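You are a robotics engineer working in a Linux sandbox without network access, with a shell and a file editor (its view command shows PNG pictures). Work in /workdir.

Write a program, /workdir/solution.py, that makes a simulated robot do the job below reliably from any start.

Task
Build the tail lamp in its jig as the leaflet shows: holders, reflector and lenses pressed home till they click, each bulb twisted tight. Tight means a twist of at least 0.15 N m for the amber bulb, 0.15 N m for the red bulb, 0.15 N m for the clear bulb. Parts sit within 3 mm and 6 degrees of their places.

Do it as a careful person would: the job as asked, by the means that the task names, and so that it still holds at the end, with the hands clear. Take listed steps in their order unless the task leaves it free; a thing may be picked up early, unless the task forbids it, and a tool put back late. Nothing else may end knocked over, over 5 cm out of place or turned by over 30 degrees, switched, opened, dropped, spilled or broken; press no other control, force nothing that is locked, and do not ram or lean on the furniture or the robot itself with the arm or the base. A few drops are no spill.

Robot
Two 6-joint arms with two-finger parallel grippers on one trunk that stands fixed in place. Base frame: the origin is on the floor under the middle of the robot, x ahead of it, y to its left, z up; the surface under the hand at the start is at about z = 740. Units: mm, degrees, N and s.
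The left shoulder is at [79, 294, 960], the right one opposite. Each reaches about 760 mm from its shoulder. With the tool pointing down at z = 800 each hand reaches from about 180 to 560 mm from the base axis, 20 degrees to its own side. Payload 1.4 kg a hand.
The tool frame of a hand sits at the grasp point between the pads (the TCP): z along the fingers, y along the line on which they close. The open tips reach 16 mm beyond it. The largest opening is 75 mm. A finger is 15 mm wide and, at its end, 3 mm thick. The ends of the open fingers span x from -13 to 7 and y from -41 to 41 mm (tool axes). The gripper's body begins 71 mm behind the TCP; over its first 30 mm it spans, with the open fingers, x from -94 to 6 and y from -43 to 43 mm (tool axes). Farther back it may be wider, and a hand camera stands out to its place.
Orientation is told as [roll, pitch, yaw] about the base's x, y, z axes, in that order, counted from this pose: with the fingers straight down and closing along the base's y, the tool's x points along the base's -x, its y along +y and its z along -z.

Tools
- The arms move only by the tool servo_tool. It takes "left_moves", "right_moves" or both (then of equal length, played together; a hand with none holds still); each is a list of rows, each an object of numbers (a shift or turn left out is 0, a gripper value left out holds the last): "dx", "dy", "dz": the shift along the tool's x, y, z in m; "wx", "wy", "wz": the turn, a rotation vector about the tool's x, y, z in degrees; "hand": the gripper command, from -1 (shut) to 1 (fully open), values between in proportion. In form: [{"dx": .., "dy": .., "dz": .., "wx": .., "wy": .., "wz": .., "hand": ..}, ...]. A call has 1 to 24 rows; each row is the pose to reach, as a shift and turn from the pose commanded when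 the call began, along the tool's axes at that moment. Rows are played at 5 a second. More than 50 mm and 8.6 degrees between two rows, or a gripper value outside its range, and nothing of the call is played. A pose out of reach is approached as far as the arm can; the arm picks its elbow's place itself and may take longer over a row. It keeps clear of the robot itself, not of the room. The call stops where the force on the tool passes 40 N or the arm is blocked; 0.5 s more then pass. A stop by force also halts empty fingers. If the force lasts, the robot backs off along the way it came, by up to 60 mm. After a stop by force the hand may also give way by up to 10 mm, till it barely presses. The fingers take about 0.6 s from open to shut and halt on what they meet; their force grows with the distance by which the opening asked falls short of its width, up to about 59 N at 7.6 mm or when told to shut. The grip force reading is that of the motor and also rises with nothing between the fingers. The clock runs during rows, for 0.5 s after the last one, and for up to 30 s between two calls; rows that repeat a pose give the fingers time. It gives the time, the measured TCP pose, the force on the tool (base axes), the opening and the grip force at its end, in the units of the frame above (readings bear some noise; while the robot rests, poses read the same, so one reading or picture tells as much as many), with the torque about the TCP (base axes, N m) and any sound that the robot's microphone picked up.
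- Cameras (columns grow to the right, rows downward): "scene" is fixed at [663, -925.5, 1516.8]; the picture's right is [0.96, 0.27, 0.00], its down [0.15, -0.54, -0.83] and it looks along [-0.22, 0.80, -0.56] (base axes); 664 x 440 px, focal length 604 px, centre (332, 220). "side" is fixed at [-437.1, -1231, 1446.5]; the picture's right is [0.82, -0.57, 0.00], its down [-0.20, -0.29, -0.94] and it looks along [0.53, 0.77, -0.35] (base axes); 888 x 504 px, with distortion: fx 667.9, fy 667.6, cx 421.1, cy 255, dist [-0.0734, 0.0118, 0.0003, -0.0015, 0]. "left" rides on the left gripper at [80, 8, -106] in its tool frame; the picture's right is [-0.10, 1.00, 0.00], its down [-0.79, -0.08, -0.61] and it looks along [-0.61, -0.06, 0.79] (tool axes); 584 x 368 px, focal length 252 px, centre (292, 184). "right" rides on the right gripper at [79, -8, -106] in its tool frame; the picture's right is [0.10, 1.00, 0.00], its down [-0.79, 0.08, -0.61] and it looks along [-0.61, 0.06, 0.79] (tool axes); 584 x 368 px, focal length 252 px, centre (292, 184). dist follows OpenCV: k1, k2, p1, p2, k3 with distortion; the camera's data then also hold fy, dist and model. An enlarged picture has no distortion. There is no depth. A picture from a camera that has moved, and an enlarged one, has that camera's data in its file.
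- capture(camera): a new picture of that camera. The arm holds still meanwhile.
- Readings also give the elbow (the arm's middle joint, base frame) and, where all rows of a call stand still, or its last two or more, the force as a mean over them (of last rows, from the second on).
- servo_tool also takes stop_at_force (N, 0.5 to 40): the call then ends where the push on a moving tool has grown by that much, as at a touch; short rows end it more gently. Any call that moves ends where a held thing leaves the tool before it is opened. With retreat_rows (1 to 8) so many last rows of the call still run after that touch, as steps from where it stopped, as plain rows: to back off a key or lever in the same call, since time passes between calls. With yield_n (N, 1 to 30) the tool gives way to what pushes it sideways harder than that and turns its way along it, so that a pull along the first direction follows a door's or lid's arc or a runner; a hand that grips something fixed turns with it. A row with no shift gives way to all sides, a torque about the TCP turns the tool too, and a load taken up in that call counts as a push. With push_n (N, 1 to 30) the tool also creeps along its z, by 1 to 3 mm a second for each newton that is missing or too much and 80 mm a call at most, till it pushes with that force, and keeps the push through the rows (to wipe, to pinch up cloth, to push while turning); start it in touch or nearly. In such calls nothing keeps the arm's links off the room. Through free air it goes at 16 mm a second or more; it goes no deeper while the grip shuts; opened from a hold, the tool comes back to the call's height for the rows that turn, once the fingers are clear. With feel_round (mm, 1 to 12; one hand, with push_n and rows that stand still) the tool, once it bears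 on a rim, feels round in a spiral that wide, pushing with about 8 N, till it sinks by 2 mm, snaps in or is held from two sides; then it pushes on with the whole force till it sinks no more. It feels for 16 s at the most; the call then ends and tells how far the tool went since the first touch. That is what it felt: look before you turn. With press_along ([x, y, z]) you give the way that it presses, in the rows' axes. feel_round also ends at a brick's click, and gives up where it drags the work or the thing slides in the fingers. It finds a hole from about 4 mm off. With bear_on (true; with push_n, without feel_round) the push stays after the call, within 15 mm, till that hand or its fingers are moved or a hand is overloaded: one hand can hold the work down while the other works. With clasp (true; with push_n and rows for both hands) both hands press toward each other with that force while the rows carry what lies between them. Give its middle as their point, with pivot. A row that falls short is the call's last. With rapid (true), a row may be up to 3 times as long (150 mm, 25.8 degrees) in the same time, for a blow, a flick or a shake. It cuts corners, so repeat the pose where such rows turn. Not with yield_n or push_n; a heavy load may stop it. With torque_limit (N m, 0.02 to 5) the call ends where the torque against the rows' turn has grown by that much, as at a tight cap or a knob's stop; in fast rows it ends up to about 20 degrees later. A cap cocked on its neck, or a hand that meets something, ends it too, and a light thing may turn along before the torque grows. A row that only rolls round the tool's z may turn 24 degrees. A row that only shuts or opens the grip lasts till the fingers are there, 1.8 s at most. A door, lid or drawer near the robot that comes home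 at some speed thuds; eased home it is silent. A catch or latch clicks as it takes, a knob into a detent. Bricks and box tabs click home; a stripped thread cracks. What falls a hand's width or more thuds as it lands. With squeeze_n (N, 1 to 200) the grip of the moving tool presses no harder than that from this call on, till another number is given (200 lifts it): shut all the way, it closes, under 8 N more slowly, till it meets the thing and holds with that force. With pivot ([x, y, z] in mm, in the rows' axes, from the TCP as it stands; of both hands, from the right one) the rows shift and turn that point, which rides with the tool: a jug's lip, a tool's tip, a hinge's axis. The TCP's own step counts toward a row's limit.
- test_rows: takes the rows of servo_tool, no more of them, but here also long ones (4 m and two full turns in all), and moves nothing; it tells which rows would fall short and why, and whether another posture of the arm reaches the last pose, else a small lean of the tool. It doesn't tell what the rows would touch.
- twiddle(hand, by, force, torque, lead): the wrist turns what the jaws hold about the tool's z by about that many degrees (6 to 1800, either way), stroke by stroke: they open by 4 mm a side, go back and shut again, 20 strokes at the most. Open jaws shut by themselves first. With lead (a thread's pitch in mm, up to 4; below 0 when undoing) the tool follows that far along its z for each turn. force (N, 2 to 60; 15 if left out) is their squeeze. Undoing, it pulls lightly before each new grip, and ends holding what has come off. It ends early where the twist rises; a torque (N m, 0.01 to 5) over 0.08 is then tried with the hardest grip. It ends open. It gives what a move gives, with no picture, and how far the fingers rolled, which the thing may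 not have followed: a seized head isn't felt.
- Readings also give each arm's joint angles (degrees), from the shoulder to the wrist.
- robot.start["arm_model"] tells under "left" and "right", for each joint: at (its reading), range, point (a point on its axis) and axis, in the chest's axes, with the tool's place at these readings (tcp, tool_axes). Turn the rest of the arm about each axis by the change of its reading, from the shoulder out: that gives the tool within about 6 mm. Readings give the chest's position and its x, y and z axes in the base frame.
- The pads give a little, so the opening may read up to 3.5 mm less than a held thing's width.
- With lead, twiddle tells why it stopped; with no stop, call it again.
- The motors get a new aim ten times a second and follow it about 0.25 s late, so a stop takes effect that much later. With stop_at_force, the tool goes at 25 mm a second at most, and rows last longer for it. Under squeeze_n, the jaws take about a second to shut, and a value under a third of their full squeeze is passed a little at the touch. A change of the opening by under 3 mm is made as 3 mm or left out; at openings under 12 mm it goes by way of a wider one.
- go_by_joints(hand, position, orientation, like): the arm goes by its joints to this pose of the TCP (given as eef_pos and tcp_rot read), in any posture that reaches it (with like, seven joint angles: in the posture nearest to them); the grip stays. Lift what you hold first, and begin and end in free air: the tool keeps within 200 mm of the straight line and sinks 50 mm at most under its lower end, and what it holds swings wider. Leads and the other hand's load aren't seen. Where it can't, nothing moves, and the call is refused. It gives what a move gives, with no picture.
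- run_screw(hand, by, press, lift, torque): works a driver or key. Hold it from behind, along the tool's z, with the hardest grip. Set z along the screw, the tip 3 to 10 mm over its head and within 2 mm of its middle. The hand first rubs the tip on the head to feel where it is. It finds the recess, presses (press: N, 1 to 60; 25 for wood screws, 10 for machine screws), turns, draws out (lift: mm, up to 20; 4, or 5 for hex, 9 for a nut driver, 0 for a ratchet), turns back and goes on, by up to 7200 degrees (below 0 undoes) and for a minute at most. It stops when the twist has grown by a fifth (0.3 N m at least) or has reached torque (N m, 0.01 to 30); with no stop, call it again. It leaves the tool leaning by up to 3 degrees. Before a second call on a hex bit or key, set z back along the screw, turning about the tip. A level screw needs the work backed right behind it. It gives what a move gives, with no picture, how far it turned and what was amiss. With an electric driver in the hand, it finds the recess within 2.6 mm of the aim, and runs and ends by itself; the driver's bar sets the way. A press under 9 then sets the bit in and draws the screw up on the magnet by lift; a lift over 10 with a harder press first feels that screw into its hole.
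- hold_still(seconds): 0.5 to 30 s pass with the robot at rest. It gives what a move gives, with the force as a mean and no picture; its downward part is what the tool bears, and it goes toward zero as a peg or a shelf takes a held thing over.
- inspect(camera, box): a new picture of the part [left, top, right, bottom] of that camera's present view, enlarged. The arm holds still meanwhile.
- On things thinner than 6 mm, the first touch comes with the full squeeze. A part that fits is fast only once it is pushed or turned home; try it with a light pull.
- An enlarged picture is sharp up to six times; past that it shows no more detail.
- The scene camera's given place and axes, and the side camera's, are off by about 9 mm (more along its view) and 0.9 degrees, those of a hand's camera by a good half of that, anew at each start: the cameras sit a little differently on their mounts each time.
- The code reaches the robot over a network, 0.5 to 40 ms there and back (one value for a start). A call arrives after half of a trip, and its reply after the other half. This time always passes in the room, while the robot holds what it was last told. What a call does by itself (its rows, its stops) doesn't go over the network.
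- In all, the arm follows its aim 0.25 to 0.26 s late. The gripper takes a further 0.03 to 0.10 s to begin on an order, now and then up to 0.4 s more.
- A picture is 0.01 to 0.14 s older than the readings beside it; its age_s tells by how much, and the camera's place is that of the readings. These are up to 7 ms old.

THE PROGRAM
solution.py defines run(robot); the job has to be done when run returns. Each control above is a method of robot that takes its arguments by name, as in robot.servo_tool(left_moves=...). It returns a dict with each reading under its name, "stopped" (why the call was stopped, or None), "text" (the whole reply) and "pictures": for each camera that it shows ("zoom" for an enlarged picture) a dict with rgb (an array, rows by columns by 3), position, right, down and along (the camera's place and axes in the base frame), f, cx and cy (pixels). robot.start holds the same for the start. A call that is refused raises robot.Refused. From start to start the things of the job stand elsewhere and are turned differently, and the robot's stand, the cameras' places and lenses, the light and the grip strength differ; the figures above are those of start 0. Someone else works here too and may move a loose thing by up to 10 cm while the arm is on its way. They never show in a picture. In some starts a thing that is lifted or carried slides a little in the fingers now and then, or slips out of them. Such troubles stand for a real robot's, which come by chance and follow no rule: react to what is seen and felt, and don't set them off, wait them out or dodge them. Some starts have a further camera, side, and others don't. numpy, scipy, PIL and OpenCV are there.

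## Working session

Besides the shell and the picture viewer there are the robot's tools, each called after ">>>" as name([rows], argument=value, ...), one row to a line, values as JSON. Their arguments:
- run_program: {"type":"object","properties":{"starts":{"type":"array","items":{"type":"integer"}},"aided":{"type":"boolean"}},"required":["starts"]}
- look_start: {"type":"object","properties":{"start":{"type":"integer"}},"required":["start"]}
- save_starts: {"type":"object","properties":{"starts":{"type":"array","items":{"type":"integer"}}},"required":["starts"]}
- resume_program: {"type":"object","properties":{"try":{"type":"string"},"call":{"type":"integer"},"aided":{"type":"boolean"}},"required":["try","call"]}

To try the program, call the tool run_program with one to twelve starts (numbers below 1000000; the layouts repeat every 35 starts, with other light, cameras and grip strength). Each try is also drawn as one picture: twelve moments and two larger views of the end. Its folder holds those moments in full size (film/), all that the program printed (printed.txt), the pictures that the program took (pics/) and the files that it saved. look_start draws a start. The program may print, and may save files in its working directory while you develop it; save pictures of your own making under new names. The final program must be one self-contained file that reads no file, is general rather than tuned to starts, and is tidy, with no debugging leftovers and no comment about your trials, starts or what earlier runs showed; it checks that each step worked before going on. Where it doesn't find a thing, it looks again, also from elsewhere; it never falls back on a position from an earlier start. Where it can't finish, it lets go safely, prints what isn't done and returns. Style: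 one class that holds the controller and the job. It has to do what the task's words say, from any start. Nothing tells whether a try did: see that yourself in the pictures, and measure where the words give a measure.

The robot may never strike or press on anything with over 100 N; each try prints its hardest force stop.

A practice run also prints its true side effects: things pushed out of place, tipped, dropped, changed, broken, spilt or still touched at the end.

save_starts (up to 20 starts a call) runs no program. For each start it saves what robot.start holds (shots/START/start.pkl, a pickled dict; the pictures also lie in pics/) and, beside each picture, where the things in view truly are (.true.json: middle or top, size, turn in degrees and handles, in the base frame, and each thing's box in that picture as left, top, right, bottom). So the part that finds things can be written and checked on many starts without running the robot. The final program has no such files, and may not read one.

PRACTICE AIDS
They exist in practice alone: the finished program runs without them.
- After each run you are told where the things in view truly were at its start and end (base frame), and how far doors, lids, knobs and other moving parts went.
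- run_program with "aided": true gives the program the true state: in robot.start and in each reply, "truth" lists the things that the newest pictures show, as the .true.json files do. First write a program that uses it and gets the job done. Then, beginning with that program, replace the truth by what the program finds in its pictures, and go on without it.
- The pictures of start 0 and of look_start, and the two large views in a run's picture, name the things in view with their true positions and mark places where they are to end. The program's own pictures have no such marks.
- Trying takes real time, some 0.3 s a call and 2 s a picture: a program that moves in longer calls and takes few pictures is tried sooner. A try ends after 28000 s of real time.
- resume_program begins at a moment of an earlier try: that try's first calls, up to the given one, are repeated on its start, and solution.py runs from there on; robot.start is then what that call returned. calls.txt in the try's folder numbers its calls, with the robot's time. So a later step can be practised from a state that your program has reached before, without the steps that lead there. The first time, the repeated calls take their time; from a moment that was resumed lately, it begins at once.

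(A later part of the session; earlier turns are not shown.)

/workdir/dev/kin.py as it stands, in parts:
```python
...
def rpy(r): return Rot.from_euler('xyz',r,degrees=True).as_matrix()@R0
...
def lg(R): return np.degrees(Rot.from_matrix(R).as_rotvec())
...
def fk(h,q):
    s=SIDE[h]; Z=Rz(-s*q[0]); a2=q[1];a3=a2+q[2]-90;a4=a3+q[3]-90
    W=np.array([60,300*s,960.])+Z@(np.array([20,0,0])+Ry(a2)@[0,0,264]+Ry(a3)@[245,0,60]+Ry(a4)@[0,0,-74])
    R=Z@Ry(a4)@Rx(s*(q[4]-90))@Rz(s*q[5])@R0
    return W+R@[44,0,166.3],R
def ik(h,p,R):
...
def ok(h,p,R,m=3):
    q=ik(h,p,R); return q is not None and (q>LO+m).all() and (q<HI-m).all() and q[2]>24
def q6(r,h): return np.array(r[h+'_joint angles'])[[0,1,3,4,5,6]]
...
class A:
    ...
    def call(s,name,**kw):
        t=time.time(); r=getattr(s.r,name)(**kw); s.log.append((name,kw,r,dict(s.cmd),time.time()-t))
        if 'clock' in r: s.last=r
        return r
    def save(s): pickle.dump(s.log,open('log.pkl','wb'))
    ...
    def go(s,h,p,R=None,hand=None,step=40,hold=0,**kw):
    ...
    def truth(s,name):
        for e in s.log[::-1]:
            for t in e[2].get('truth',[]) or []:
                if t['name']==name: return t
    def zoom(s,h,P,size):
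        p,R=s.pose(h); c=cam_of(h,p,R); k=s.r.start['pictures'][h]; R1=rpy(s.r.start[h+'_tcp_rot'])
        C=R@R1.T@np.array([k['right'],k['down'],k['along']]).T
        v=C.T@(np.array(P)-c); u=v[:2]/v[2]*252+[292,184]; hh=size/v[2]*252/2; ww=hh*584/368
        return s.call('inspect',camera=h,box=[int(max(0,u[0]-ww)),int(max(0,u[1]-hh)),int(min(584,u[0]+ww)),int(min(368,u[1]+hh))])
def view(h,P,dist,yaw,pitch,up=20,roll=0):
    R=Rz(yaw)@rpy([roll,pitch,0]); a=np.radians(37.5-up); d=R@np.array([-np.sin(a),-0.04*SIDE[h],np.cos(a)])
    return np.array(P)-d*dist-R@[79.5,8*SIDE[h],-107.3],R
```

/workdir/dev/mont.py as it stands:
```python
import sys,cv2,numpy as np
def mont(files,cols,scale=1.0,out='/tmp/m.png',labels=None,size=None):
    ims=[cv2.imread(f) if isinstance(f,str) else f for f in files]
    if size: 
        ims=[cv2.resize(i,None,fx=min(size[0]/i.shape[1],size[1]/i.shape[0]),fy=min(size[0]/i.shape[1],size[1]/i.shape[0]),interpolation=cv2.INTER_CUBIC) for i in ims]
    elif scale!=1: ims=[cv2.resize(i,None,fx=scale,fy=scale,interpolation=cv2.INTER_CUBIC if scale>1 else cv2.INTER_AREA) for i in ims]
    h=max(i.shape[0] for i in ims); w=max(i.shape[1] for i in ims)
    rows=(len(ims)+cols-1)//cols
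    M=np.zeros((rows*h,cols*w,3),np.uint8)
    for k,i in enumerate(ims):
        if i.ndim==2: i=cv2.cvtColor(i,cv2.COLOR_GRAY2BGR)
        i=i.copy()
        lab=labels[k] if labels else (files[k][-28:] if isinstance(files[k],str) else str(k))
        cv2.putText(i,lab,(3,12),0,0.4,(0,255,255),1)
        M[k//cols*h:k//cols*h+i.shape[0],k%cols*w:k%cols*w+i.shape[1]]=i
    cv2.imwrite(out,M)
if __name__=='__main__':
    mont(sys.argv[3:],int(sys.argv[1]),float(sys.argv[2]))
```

```bash
cd /workdir; cat > /tmp/a.py <<'E'
import sys; sys.path.insert(0,'dev')
from kin import *
np.set_printoptions(precision=1,suppress=True,linewidth=200)
L=pickle.load(open('runs/004_start12/log.pkl','rb'))
import collections
T=collections.defaultdict(list)
for n,kw,r,cmd,t in L: T[n].append(t)
print({k:np.mean(v) for k,v in T.items()})
qp=None
for n,kw,r,cmd,t in L[2:60]:
    if n!='servo_tool': continue
    h='left';q=q6(r,h);qc=ik(h,*cmd[h]);p,R=fk(h,q)
    print(q,'err',q-qc,'dir',np.sign(qc-qp).astype(int) if qp is not None else '',np.array(r[h+'_eef_pos'])-cmd[h][0],'fk',p-r[h+'_eef_pos'],np.array(r[h+'_wrist_force']),r['stopped']); qp=qc
print(L[-1][2].keys(), L[-2][2].keys())
print([ (k,v) for k,v in L[2][2].items() if k not in('text','truth')])
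print(L[3][2]['truth'][:2])
E
python3 /tmp/a.py; python3 dev/mont.py 3 1 runs/004_start12/pics/0{03,04,06,08,09,11,13,14,16}*.png
```

```text
{'start': np.float64(0.0), 'servo_tool': np.float64(0.9364402061555444), 'capture': np.float64(0.5569760739803314), 'inspect': np.float64(0.40494301319122317)}
[ 42.1  37.6  69.4  68.1 101.4 -24.3] err [-0.  -0.2 -0.1  0.7 -0.6  1.8] dir  [-4.3 -0.1  1.2] fk [ 0.1  0.1 -0.1] [-1.7  2.7  0. ] None
[ 41.1  52.9  46.2  78.8 102.5  17.2] err [ 0.  -0.2  0.  -0.7 -0.1 -1.9] dir [-1  1 -1  1  1  1] [ 2.4 -1.3  1.6] fk [ 0.3  0.4 -0. ] [-2.8  2.9 -0.2] None
[ 40.   33.5  88.4  45.5  90.5 -46.6] err [0.1 0.1 0.2 0.7 0.9 2. ] dir [-1 -1  1 -1 -1 -1] [-3.5  3.6 -1.9] fk [-0.1  0.2  0.1] [ 1.7 -1.8 -0.2] None
[23.4 48.9 51.2 79.9 79.1 37.9] err [ 0.1 -0.   0.4 -0.6  0.7 -0.9] dir [-1  1 -1  1 -1  1] [ 1.3  1.6 -2.2] fk [-0.  -0.3 -0.1] [ 0.4 -0.4 -0.7] None
[ 26.6  25.3 101.5  33.4  76.6 -43. ] err [ 0.1  0.4 -0.5  1.4  0.7  1.7] dir [ 1 -1  1 -1 -1 -1] [-4.   2.5 -2.1] fk [0.4 0.1 0.2] [ 1.8 -1.1 -1. ] None
[ 43.4  29.3  95.5  37.1 107.1  28. ] err [-0.  -0.3  0.2 -1.2 -0.9 -2.1] dir [ 1  1 -1  1  1  1] [ 1.6 -3.6  1.4] fk [ 0.   0.3 -0.1] [-1.9  1.2 -0.4] None
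[16.4 56.7 47.9 80.  76.  68.1] err [ 0.1 -0.3  0.1 -1.   1.3 -1. ] dir [-1  1 -1  1 -1  1] [ 3.5  2.3 -0.4] fk [ 0.1 -0.1 -0.1] [-2.2  1.3 -1. ] None
[26.7 46.3 67.6 63.5 85.9 26.5] err [-0.   0.7 -0.6  1.3 -0.7  1.4] dir [ 1 -1  1 -1  1 -1] [-4.  -0.8 -1.5] fk [-0.1 -0.3 -0. ] [ 3.1 -1.8  0.8] None
[ 38.   31.7  92.8  42.4 107.5  55.7] err [-0.1  0.3 -0.2  0.8 -1.5 -1.7] dir [ 1 -1  1 -1  1  1] [-4.9 -0.1 -2.4] fk [-0.1  0.   0.2] [ 1.1 -1.9  0.3] None
[ 36.6  53.8  54.   76.6  85.9 -66.2] err [ 0.  -0.1 -0.1 -0.7  0.1  1.1] dir [-1  1 -1  1 -1 -1] [ 2.  -1.5  1. ] fk [-0.1 -0.2 -0.3] [-1.7  1.5  0.5] None
[ 26.2  19.6 101.2  38.4  81.3  17.9] err [ 0.1  0.3 -0.2  1.2 -0.3 -1.8] dir [-1 -1  1 -1 -1  1] [-4.4  1.1 -2.2] fk [-0.1  0.5 -0.2] [ 1.4 -0.3 -0.4] None
[ 58.1  46.1  72.   61.  114.9 -66.5] err [ 0.   0.  -0.6  0.9 -1.   1.7] dir [ 1  1 -1  1  1 -1] [-3.2  0.1  0.5] fk [-0.2 -0.4 -0.2] [-0.5 -0.1  1.2] None
[34.  45.2 64.5 60.4 91.8 26.6] err [ 0.1  0.2  0.3  0.3  0.7 -0.9] dir [-1 -1 -1 -1 -1  1] [-1.8  3.8 -2.8] fk [ 0.2 -0.2 -0.2] [ 2.7 -2.9  0.6] None
[ 44.1  29.   87.   51.3  96.3 -30.5] err [-0.   0.6 -0.5  0.8 -0.4  1.8] dir [ 1 -1  1 -1  1 -1] [-3.6 -0.1 -2.9] fk [ 0.3  0.2 -0.1] [ 1.8 -1.3 -0.7] None
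[ 42.3  42.4  71.1  58.2 104.3  18.8] err [ 0.2 -0.4  0.3 -0.7 -0.4 -1.8] dir [-1  1 -1  1  1  1] [ 0.7 -1.9  1.7] fk [-0.4 -0.  -0.4] [-2.   1.9 -0.2] None
[ 38.9  62.3  39.5  83.2  91.2 -54.2] err [ 0.1 -0.6  0.3 -1.1  0.5  1.9] dir [-1  1 -1  1 -1 -1] [ 2.5 -2.   2.3] fk [ 0.2 -0.1  0.6] [-2.7  0.6 -0.1] None
[ 57.   43.4  73.4  64.4 115.9 -64.3] err [-0.   0.7 -0.7  1.6 -1.6  1.2] dir [ 1 -1  1 -1  1 -1] [-5.5  1.6 -4.8] fk [ 0.1 -0.4 -0. ] [ 1.1 -2.4  0.5] None
[ 47.2  34.8  86.4  43.2 110.    1.2] err [ 0.1  0.3 -0.1  1.   0.6 -1.5] dir [-1 -1  1 -1 -1  1] [-1.6  4.5 -1.2] fk [0.4 0.1 0.4] [ 0.9 -1.3  0.1] None
[20.8 40.1 80.4 53.7 83.3 52.9] err [ 0.  -0.3 -0.1  0.2  1.1 -1.3] dir [-1  1 -1  1 -1  1] [0.9 2.8 1.9] fk [-0.1  0.5 -0.3] [-0.6 -0.4  0.3] None
[ 36.3  53.8  52.8  79.  102.7 100.7] err [ 0.  -0.5  0.8 -2.1 -0.9 -1.9] dir [ 1  1 -1  1  1  1] [ 2.5 -6.   0.6] fk [ 0.1  0.6 -0.1] [-2.   0.7 -0.1] None
[28.5 40.6 76.5 54.6 88.6 77.6] err [0.1 0.3 0.1 0.4 0.9 0.7] dir [-1 -1  1 -1 -1 -1] [-1.2  2.1 -3.5] fk [-0.1  0.1 -0.2] [ 2.9 -1.3 -0.6] None
[ 30.4  28.3  95.8  46.6  74.9 -90.1] err [ 0.1  0.4 -0.4 -0.2  0.4  2. ] dir [ 1 -1  1 -1 -1 -1] [ 1.1 -0.4 -0.8] fk [-0.3 -0.  -0. ] [ 2.7 -1.  -0.5] None
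[ 29.1  27.6  90.7  46.8  75.5 -29.9] err [ 0.1  0.1  0.1 -0.2 -0.4 -1.7] dir [-1 -1 -1  1  1  1] [ 0.1 -0.8 -1.7] fk [ 0.1 -0.   0.5] [ 1.3 -0.9 -0.3] None
dict_keys(['stopped', 'text', 'taken', 'truth', 'pictures']) dict_keys(['stopped', 'text', 'clock', 'left_eef_pos', 'left_tcp_rot', 'left_wrist_force', 'left_moment', 'left_width', 'left_grip_force', 'left_joint angles', 'left_elbow', 'right_eef_pos', 'right_tcp_rot', 'right_wrist_force', 'right_moment', 'right_width', 'right_grip_force', 'right_joint angles', 'right_elbow', "left joints allow a turn about the tool's z of", 'chest position', 'chest axes', 'truth', 'pictures'])
[('stopped', None), ('clock', 4.1), ('left_eef_pos', [400.2, 60.6, 919.0]), ('left_tcp_rot', [12.4, 0.2, -65.8]), ('left_wrist_force', [-1.7, 2.7, 0.0]), ('left_moment', [0.02, 0.0, -0.02]), ('left_width', 75.0), ('left_grip_force', 0.0), ('left_joint angles', [42.1, 37.6, 0.0, 69.4, 68.1, 101.4, -24.3]), ('left_elbow', [194.1, 178.8, 1168.8]), ('right_eef_pos', [277.8, -399.7, 949.4]), ('right_tcp_rot', [-0.2, 0.3, -0.4]), ('right_wrist_force', [-0.5, 1.4, -0.9]), ('right_moment', [-0.02, 0.02, -0.02]), ('right_width', 75.0), ('right_grip_force', 0.1), ('right_joint angles', [-20.7, 2.5, 0.0, 109.1, 68.7, 90.3, -20.4]), ('right_elbow', [89.0, -311.0, 1224.0]), ("left joints allow a turn about the tool's z of", [90.0, -150.0]), ('chest position', [-0.1, 0.1, 960.0]), ('chest axes', [[1.0, 0.0, 0.0], [0.0, 1.0, 0.0], [0.0, 0.0, 1.0]]), ('pictures', {})]
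[{'name': 'tail lamp housing', 'centre': [541.0, 90.0, 752.0], 'size': [236.0, 58.0, 24.0], 'yaw': 92.0, 'tilt': 0, 'foot_top_z': [740.0, 764.0]}, {'name': 'green bulb holder', 'centre': [321.0, -140.0, 755.0], 'size': [32.0, 32.0, 30.0], 'yaw': 179.0, 'tilt': 102, 'foot_top_z': [734.0, 776.0]}][ WARN:0@0.026] global loadsave.cpp:275 findDecoder imread_('runs/004_start12/pics/006*.png'): can't open/read file: check file path/integrity
[ WARN:0@0.026] global loadsave.cpp:275 findDecoder imread_('runs/004_start12/pics/008*.png'): can't open/read file: check file path/integrity
[ WARN:0@0.034] global loadsave.cpp:275 findDecoder imread_('runs/004_start12/pics/011*.png'): can't open/read file: check file path/integrity
[ WARN:0@0.041] global loadsave.cpp:275 findDecoder imread_('runs/004_start12/pics/014*.png'): can't open/read file: check file path/integrity
Traceback (most recent call last):
  File "/workdir/dev/mont.py", line 18, in <module>
    mont(sys.argv[3:],int(sys.argv[1]),float(sys.argv[2]))
    ~~~~^^^^^^^^^^^^^^^^^^^^^^^^^^^^^^^^^^^^^^^^^^^^^^^^^^
  File "/workdir/dev/mont.py", line 7, in mont
    h=max(i.shape[0] for i in ims); w=max(i.shape[1] for i in ims)
  File "/workdir/dev/mont.py", line 7, in <genexpr>
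    h=max(i.shape[0] for i in ims); w=max(i.shape[1] for i in ims)
          ^^^^^^^
AttributeError: 'NoneType' object has no attribute 'shape'
```

View /tmp/m.png

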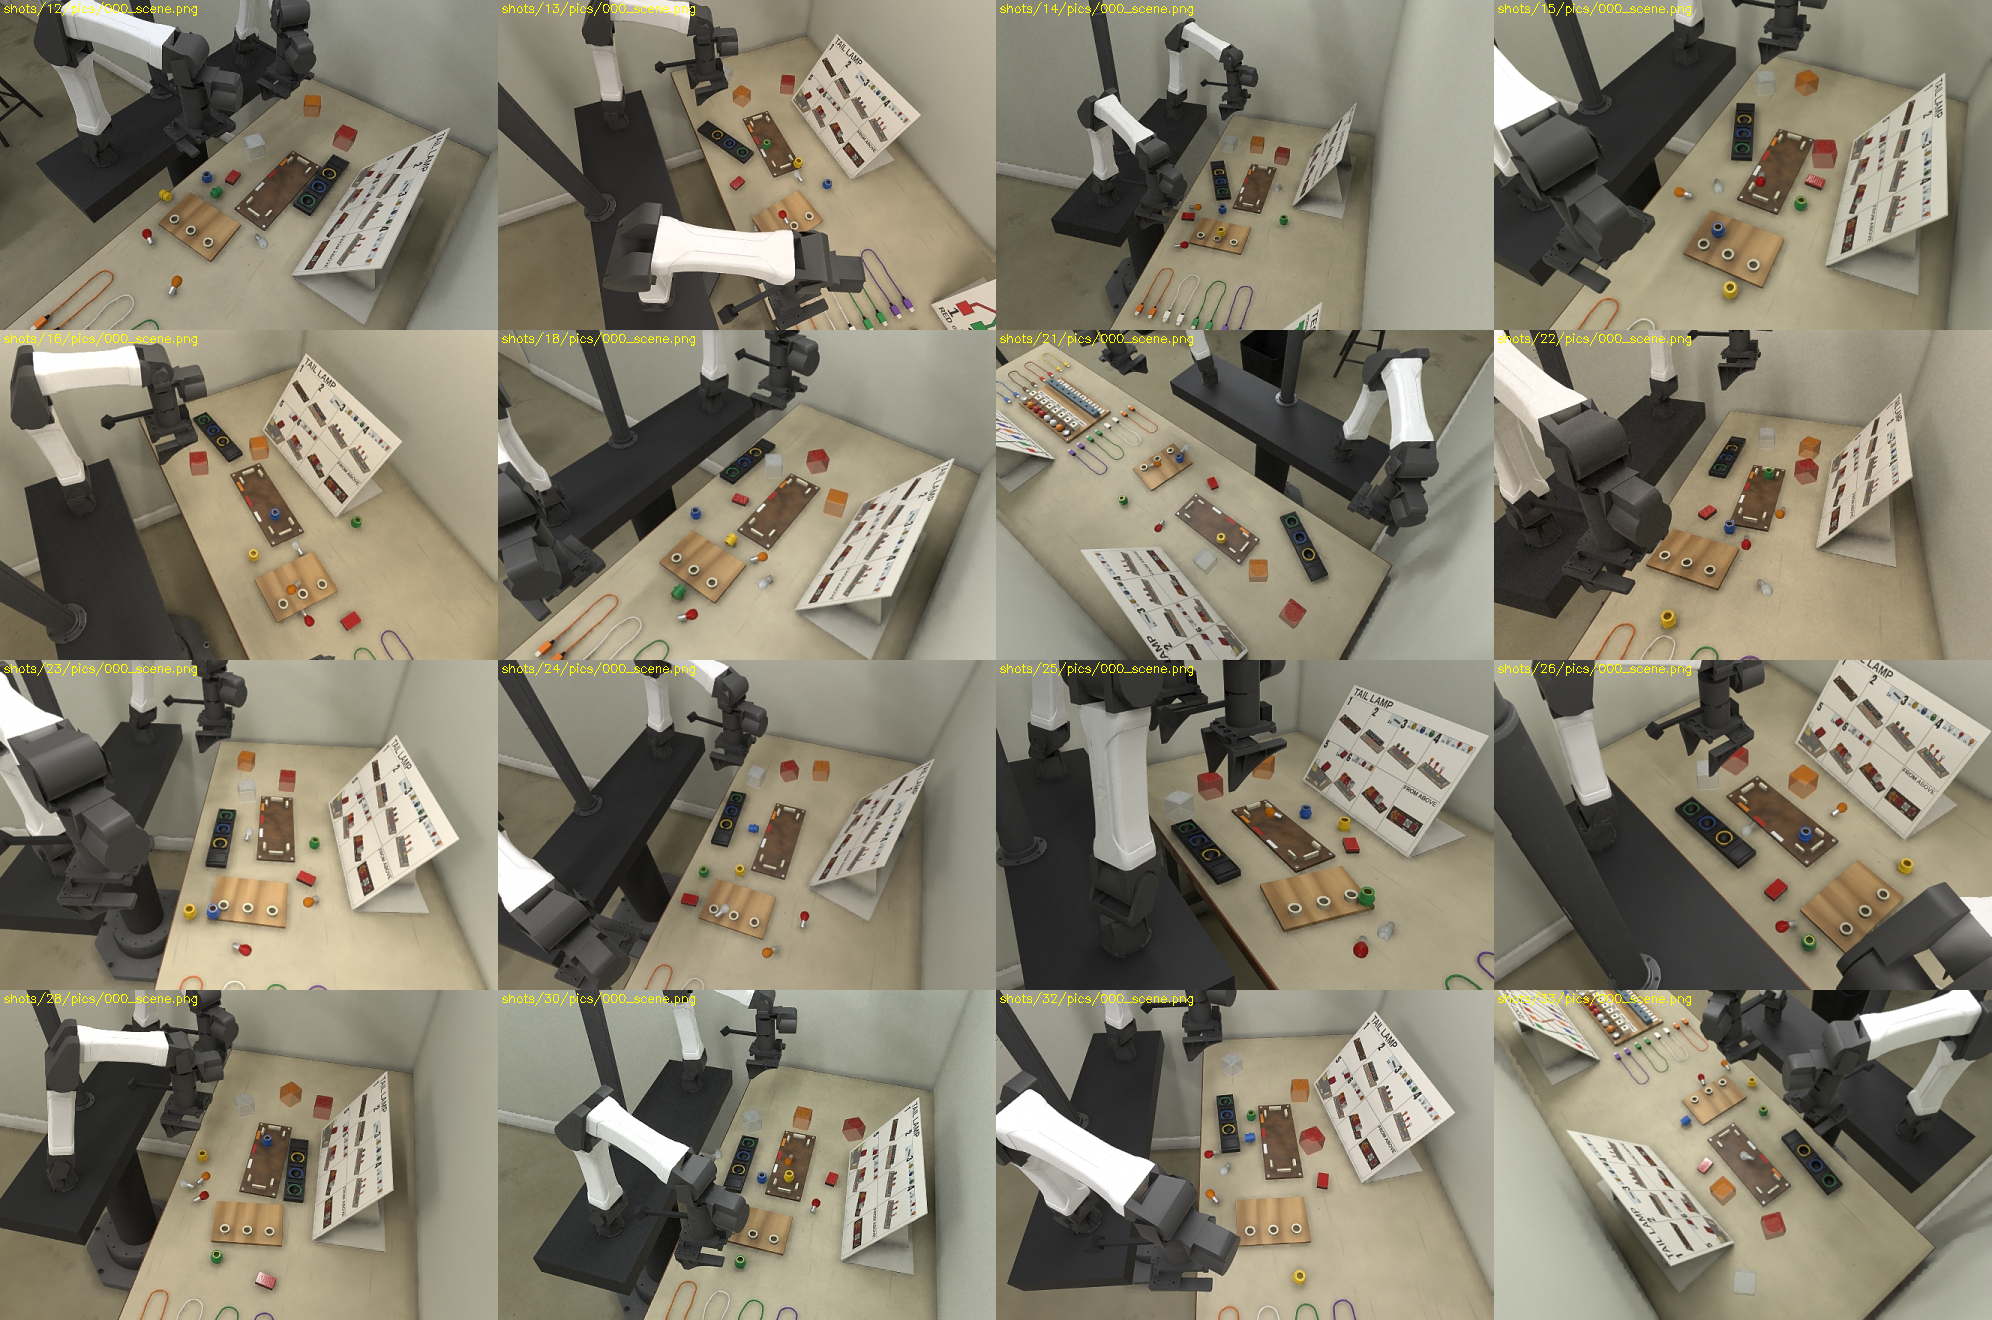

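```bash
cd /workdir; rm /tmp/m.png; python3 dev/mont.py 3 1 $(ls runs/004_start12/pics/*.png | sed -n 5,10p)
```

```text
(no output)
```

View /tmp/m.png

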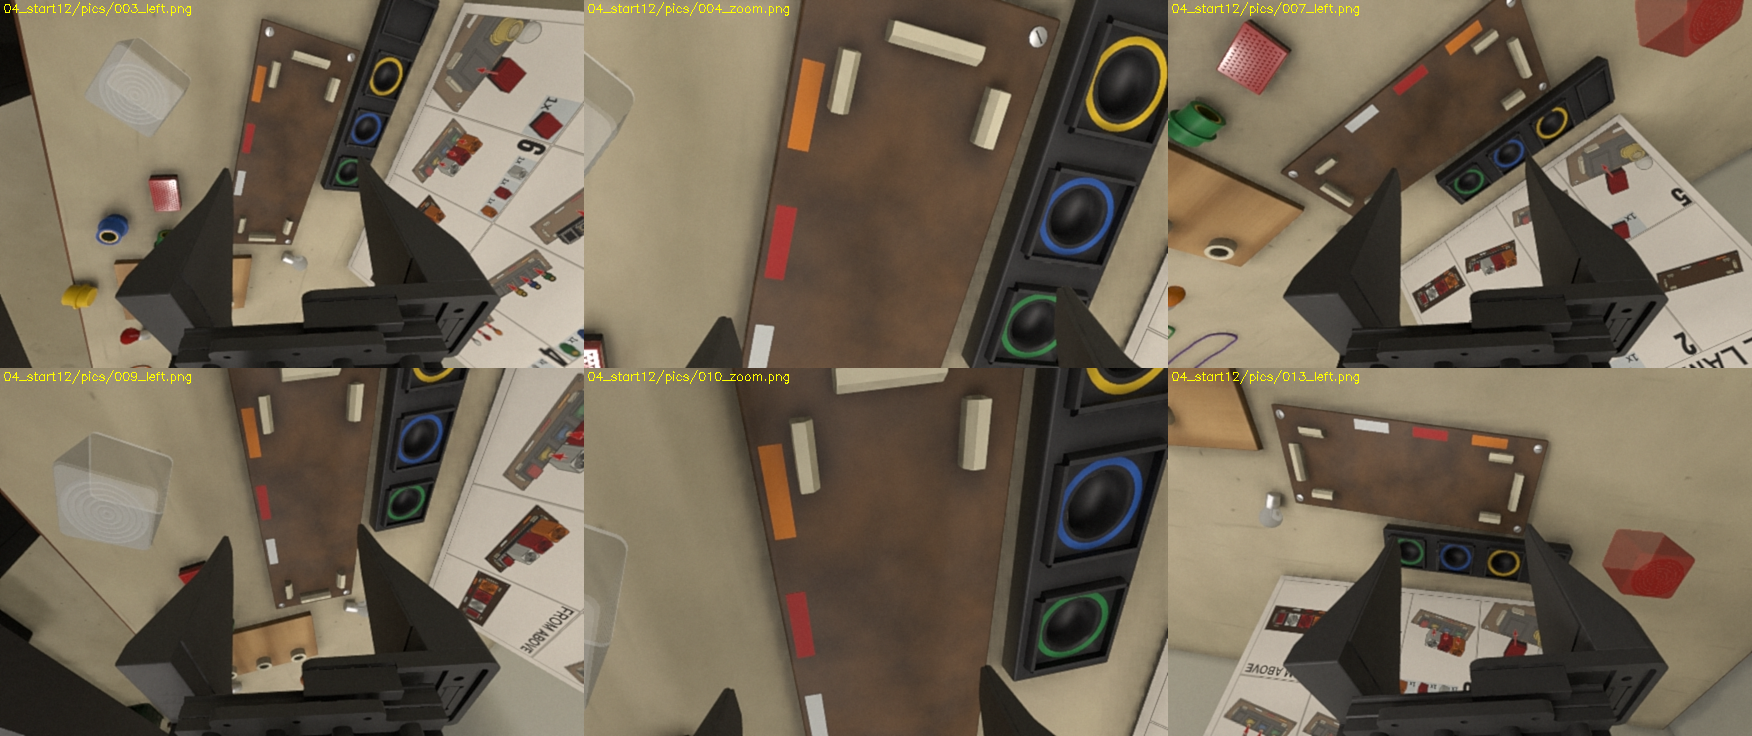

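```bash
cd /workdir; cat >> dev/kin.py <<'E'
def travel(a,h,p,R,zsafe=900):
    """joint-space travel in short straight steps"""
    p0,Q=a.cmd[h]; q0=ik(h,p0,Q); q1=ik(h,p,R)
    n=max(1,int(np.ceil(max(np.abs(q1-q0).max()/5,np.linalg.norm(p-p0)/30))))
    P=[fk(h,q0+(q1-q0)*k/n) for k in range(1,n+1)]
    while P:
        p0,Q=a.cmd[h]; rows=[]
        for pp,RR in P[:18]:
            rows.append(dict(zip(('dx','dy','dz','wx','wy','wz'),[float(v) for v in list(Q.T@(pp-p0)/1000)+list(lg(Q.T@RR))])))
            a.cmd[h]=(pp,RR)
        P=P[18:]
        a.call('servo_tool',**{h+'_moves':rows})
E
cat > solution.py <<'E'
import sys,os
sys.path.insert(0,'/workdir/dev')
from kin import *
def run(robot):
    a=A(robot); rng=np.random.default_rng(1)
    def shots(h,name,views,size,off=(0,0,0),dist=200):
        P=np.array(a.truth(name)['centre'])+off if isinstance(name,str) else np.array(name)
        for yaw,pitch in views:
            p,R=view(h,P,dist,yaw,pitch,up=16)
            if not ok(h,p,R) or p[2]<825: print('skip',name,yaw,pitch,p); continue
            travel(a,h,p,R); a.call('capture',camera=h); a.zoom(h,P,size); print(len(a.log)-1,name,yaw,pitch)
    a.go('right',[280,-400,950],rpy([0,0,0]))
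    shots('left','tail lamp housing',[(0,20),(0,-25),(-90,-25),(-90,20)],110,(0,80,10))
    shots('left','tail lamp housing',[(0,20),(0,-25)],110,(0,-60,10))
    shots('left','yellow bulb holder',[(0,15),(0,-35),(-90,-10)],80)
    shots('left','red bulb',[(0,10),(-40,-25)],80)
    shots('left','red lens',[(-30,0),(-40,-25)],110)
    shots('left','amber lens',[(0,15),(20,-30),(90,-30)],110)
    a.go('left',[300,400,950],rpy([0,0,0]))
    shots('right','blue bulb holder',[(0,10),(90,-30),(0,-30)],80)
    shots('right','red reflector',[(0,0),(40,-35)],80)
    shots('right','clear bulb',[(0,10),(70,-25)],80)
    shots('right',[406,-262,755],[(0,10),(0,-35)],80)
    a.go('right',[280,-400,950],rpy([0,0,0]))
    a.go('left',[450,130,1000],rpy([0,-30,0]))
    a.call('capture',camera='left')
    for y in (250,150,50): 
        for z,x in((800,690),(920,770)): a.zoom('left',[x,y,z],150)
    a.save()
E
```

```text
(no output)
```

>>> run_program(starts=[0], aided=true)

```text
start 0: the program ran to its end; ended at 71 s after 69 calls; force stops 0; side effects: none; picture: runs/005_start0/film.png
truly, at the start (base frame, mm): tail lamp housing middle [278.0, 122.0, 752.0], turned 90.0 degrees; green bulb holder middle [217.0, 132.0, 755.0], turned 96.0 degrees; blue bulb holder middle [359.0, 9.0, 756.0], turned 94.0 degrees; yellow bulb holder middle [436.0, 128.0, 763.0], turned -170.0 degrees; amber bulb middle [259.0, -201.0, 751.0], turned 123.0 degrees; red bulb middle [419.0, 75.0, 759.0], turned 36.0 degrees; clear bulb middle [482.0, -176.0, 761.0], turned -83.0 degrees; red reflector middle [598.0, -161.0, 747.0], turned -116.0 degrees; amber lens middle [361.0, 349.0, 768.0], turned -20.0 degrees; red lens middle [552.0, 135.0, 768.0], turned 80.0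 degrees; clear lens middle [543.0, 332.0, 768.0], turned -153.0 degrees; bulb board middle [406.0, -224.0, 751.0], turned -89.0 degrees; tail lamp leaflet middle [730.0, 116.0, 873.0], turned -97.0 degrees; orange lead middle [277.0, -455.0, 743.0]; white lead middle [366.0, -455.0, 743.0]; green lead middle [454.0, -455.0, 743.0]
truly, at the end (base frame, mm): tail lamp housing middle [278.0, 122.0, 752.0], turned 90.0 degrees; green bulb holder middle [217.0, 132.0, 755.0], turned 96.0 degrees; blue bulb holder middle [359.0, 9.0, 756.0], turned 94.0 degrees; yellow bulb holder middle [436.0, 128.0, 763.0], turned -170.0 degrees; amber bulb middle [259.0, -201.0, 751.0], turned 123.0 degrees; red bulb middle [419.0, 75.0, 759.0], turned 36.0 degrees; clear bulb middle [482.0, -176.0, 761.0], turned -83.0 degrees; red reflector middle [598.0, -161.0, 747.0], turned -116.0 degrees; amber lens middle [361.0, 349.0, 768.0], turned -20.0 degrees; red lens middle [552.0, 135.0, 768.0], turned 80.0 degrees; clear lens middle [543.0, 332.0, 768.0], turned -153.0 degrees; orange lead middle [277.0, -455.0, 743.0]; white lead middle [366.0, -455.0, 743.0]; orange plug middle [298.0, -553.0, 747.0], turned -180.0 degrees; orange plug middle [256.0, -553.0, 747.0], turned -180.0 degrees; white plug middle [344.0, -553.0, 747.0], turned -180.0 degrees
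4 tail lamp housing 0 20
7 tail lamp housing 0 -25
11 tail lamp housing -90 -25
14 tail lamp housing -90 20
17 tail lamp housing 0 20
20 tail lamp housing 0 -25
skip yellow bulb holder 0 15 [462.3791769  128.         837.49441589]
23 yellow bulb holder 0 -35
27 yellow bulb holder -90 -10
skip red bulb 0 10 [438.78618002  75.         835.5100389 ]
30 red bulb -40 -25
skip red lens -30 0 [557.36914503 131.90012267 846.7835136 ]
33 red lens -40 -25
36 amber lens 0 15
39 amber lens 20 -30
42 amber lens 90 -30
46 blue bulb holder 0 10
49 blue bulb holder 90 -30
53 blue bulb holder 0 -30
skip red reflector 0 0 [ 604.19975466 -161.          825.7835136 ]
skip red reflector 40 -35 [ 567.27409124 -186.78209871  815.0917094 ]
skip clear bulb 0 10 [ 501.78618002 -176.          837.5100389 ]
57 clear bulb 70 -25
60 [406, -262, 755] 0 10
skip [406, -262, 755] 0 -35 [ 365.89017473 -262.          823.0917094 ]
```

```bash
cd /workdir; rm /tmp/m.png; python3 dev/mont.py 3 1.1 $(ls runs/005_start0/pics/*zoom.png | sed -n 1,12p)
```

```text
(no output)
```

View /tmp/m.png

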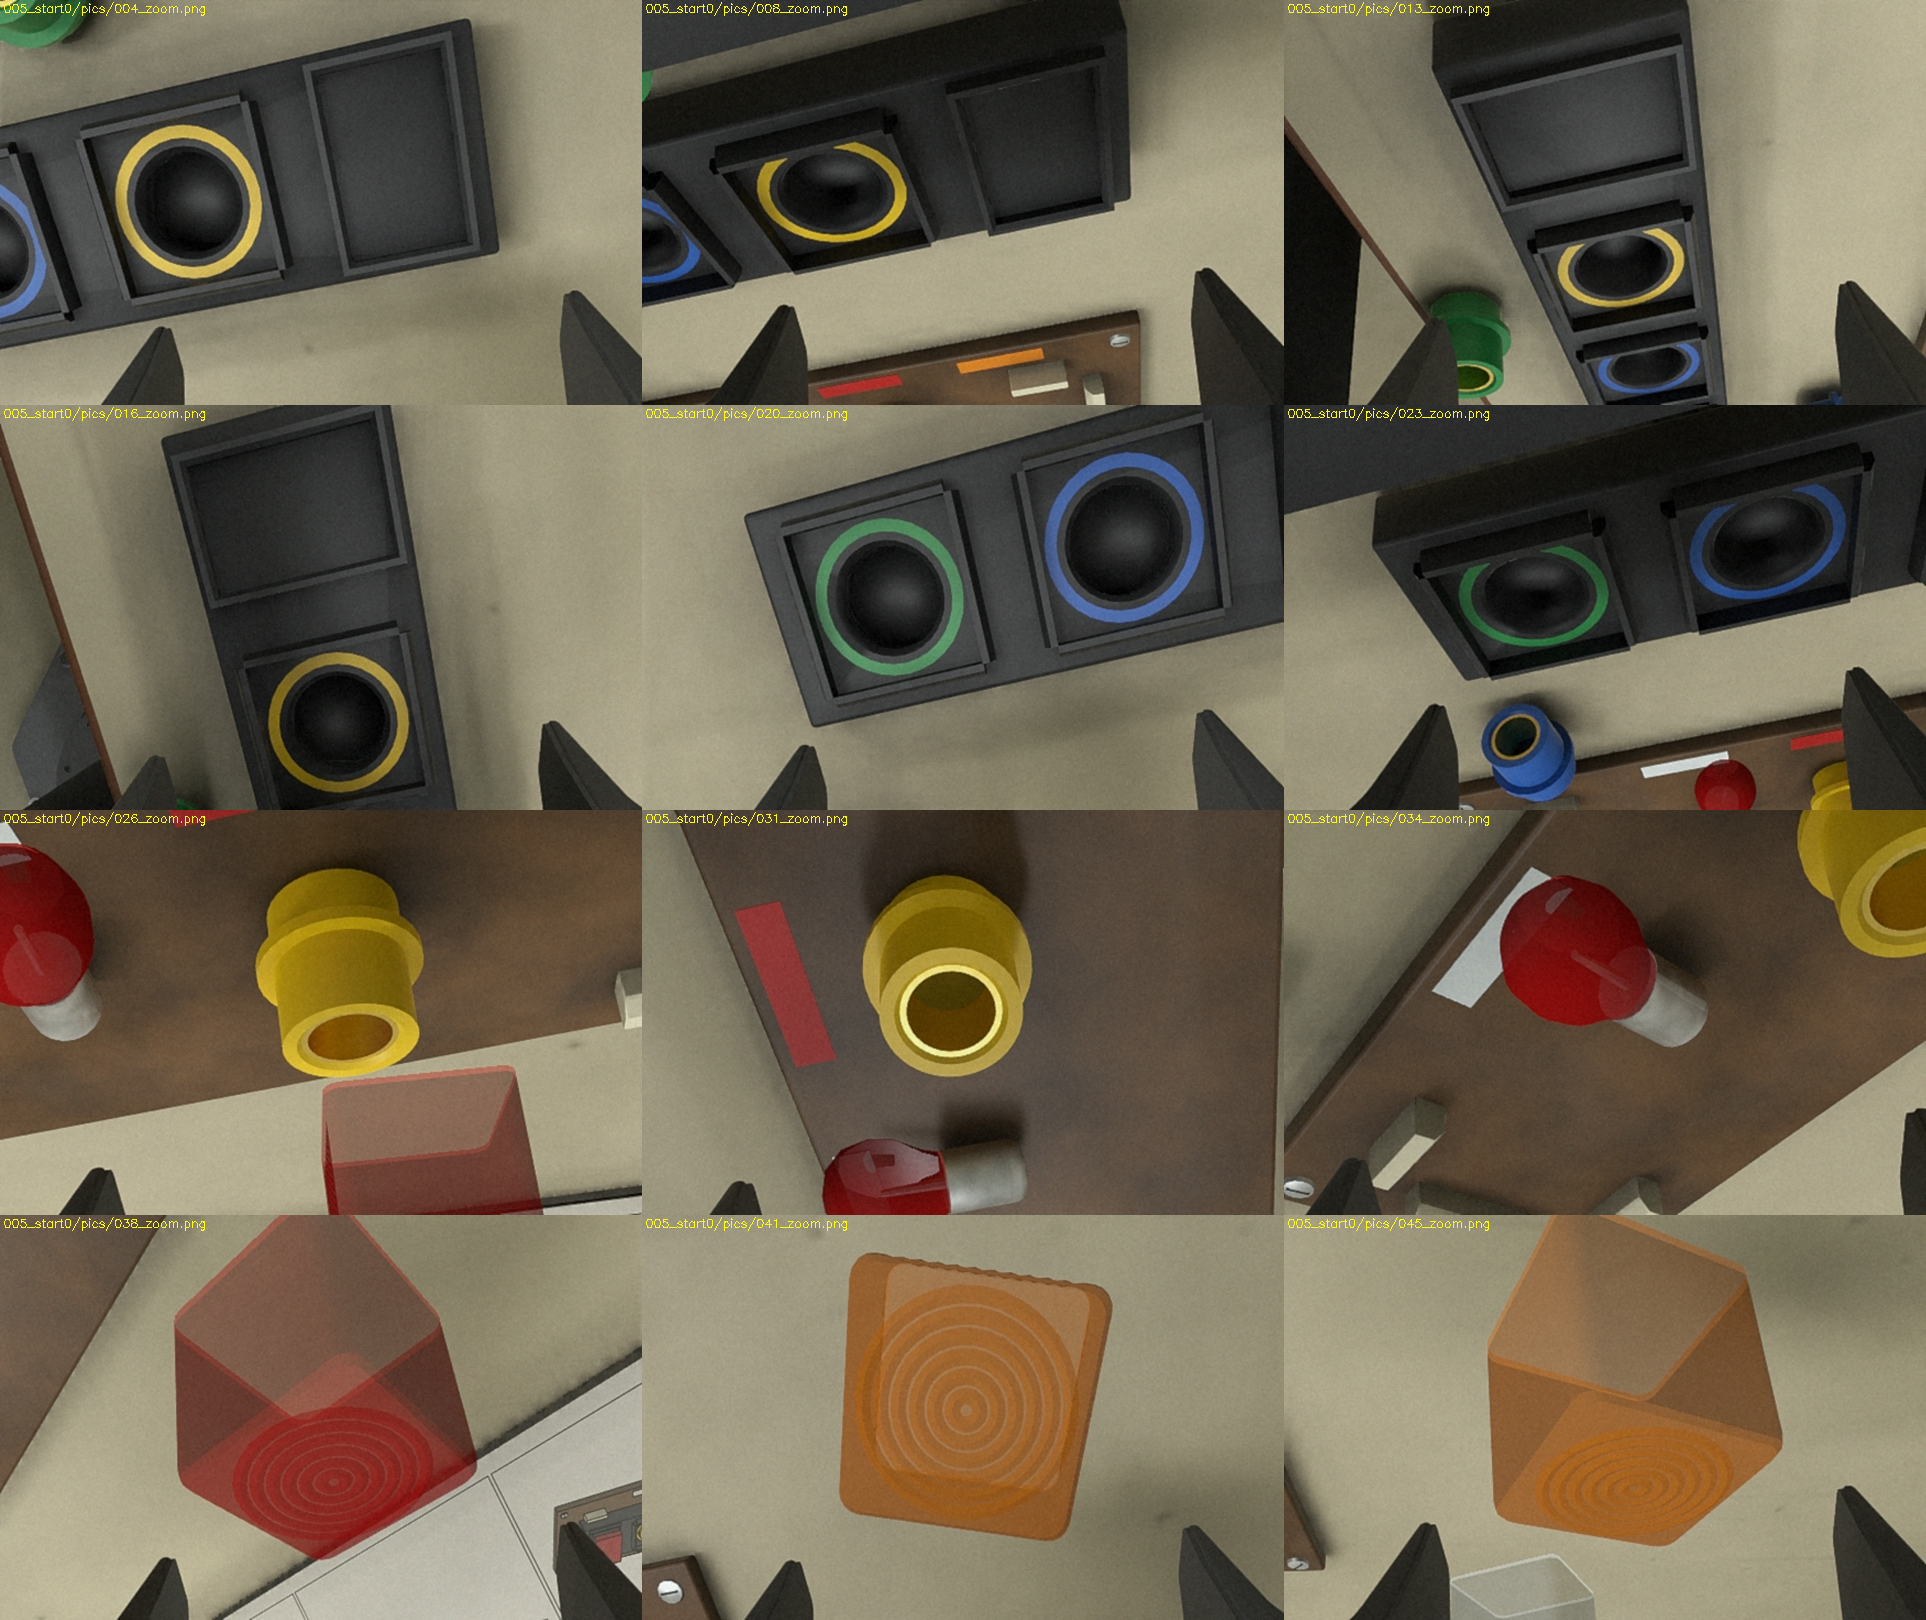

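```bash
cd /workdir; rm /tmp/m.png; python3 dev/mont.py 3 1.1 $(ls runs/005_start0/pics/*zoom.png | sed -n 13,24p)
```

```text
(no output)
```

View /tmp/m.png

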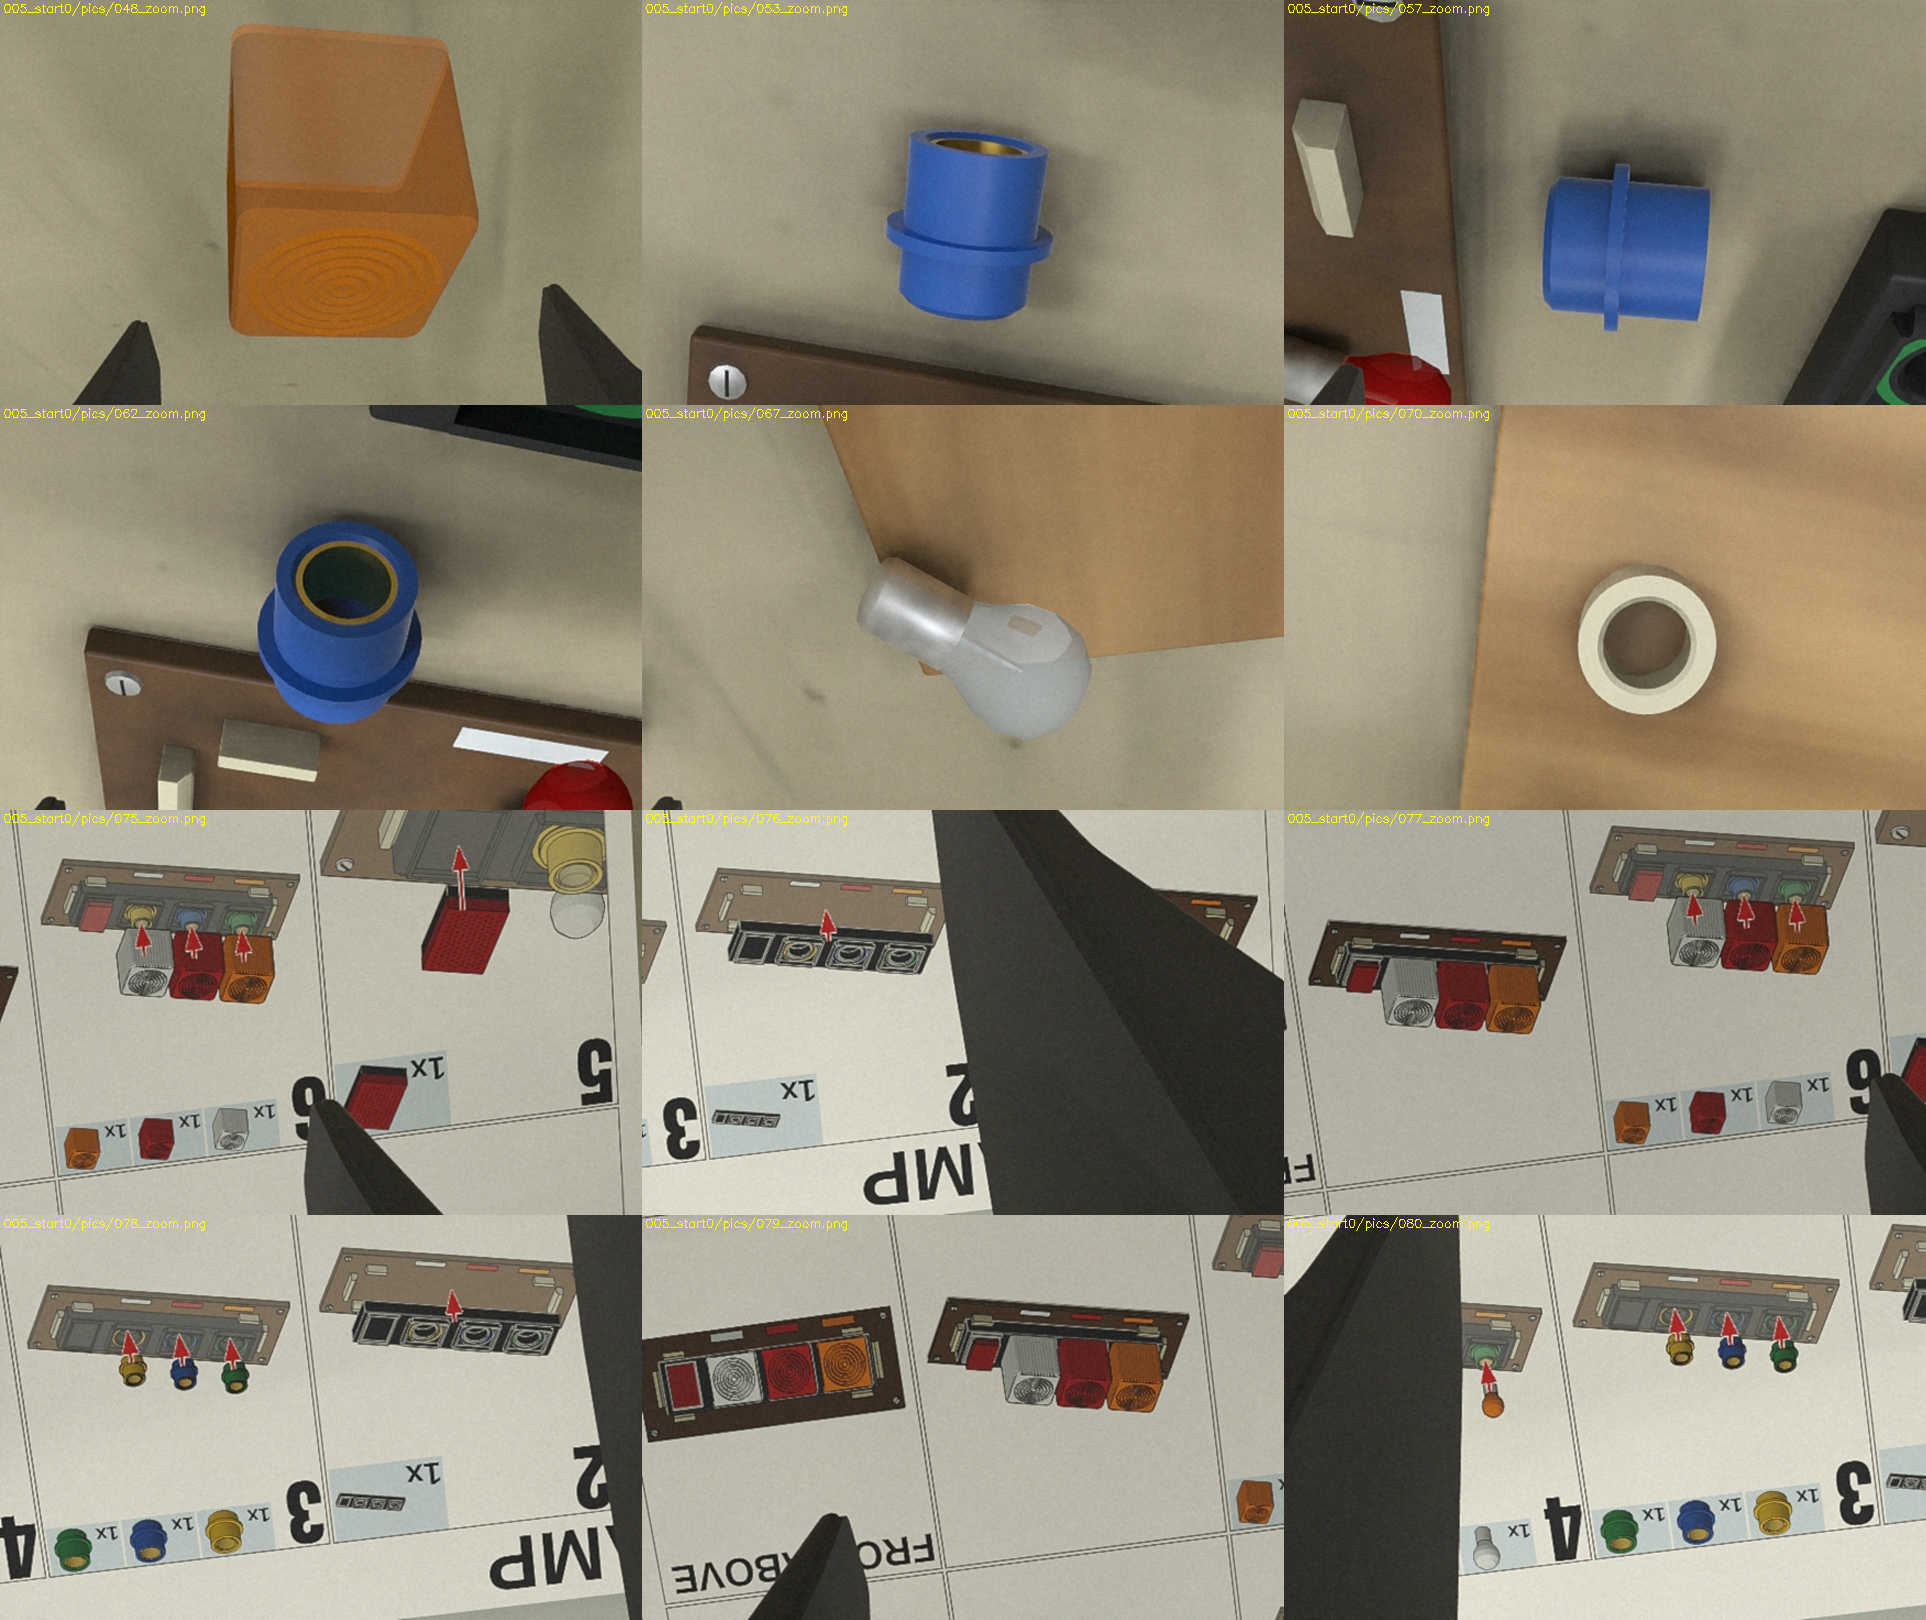

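```bash
cd /workdir; cat > /tmp/a.py <<'E'
import sys; sys.path.insert(0,'dev')
from kin import *
import cv2
from mont import mont
L=pickle.load(open('runs/004_start12/log.pkl','rb'))
pics=[(i,list(r['pictures'].values())[0]) for i,(n,kw,r,c,t) in enumerate(L) if n=='capture']
def ortho(p,z,x0,x1,y0,y1,s):
    ys,xs=np.meshgrid(np.arange(y1,y0,-1/s),np.arange(x1,x0,-1/s))
    X=np.stack([xs,ys,0*xs+z],-1)-p['position']; C=np.array([p['right'],p['down'],p['along']]); v=X@C.T
    return cv2.remap(p['rgb'][...,::-1].copy(),(v[...,0]/v[...,2]*p['f']+p['cx']).astype('f4'),(v[...,1]/v[...,2]*p['f']+p['cy']).astype('f4'),cv2.INTER_CUBIC)
ims=[ortho(p,748,350,550,-150,250,2) for i,p in pics[3:12:2]+pics[13:14]]
mont(ims,2,labels=[str(i) for i,p in pics[3:12:2]+pics[13:14]])
E
python3 /tmp/a.py
```

```text
(no output)
```

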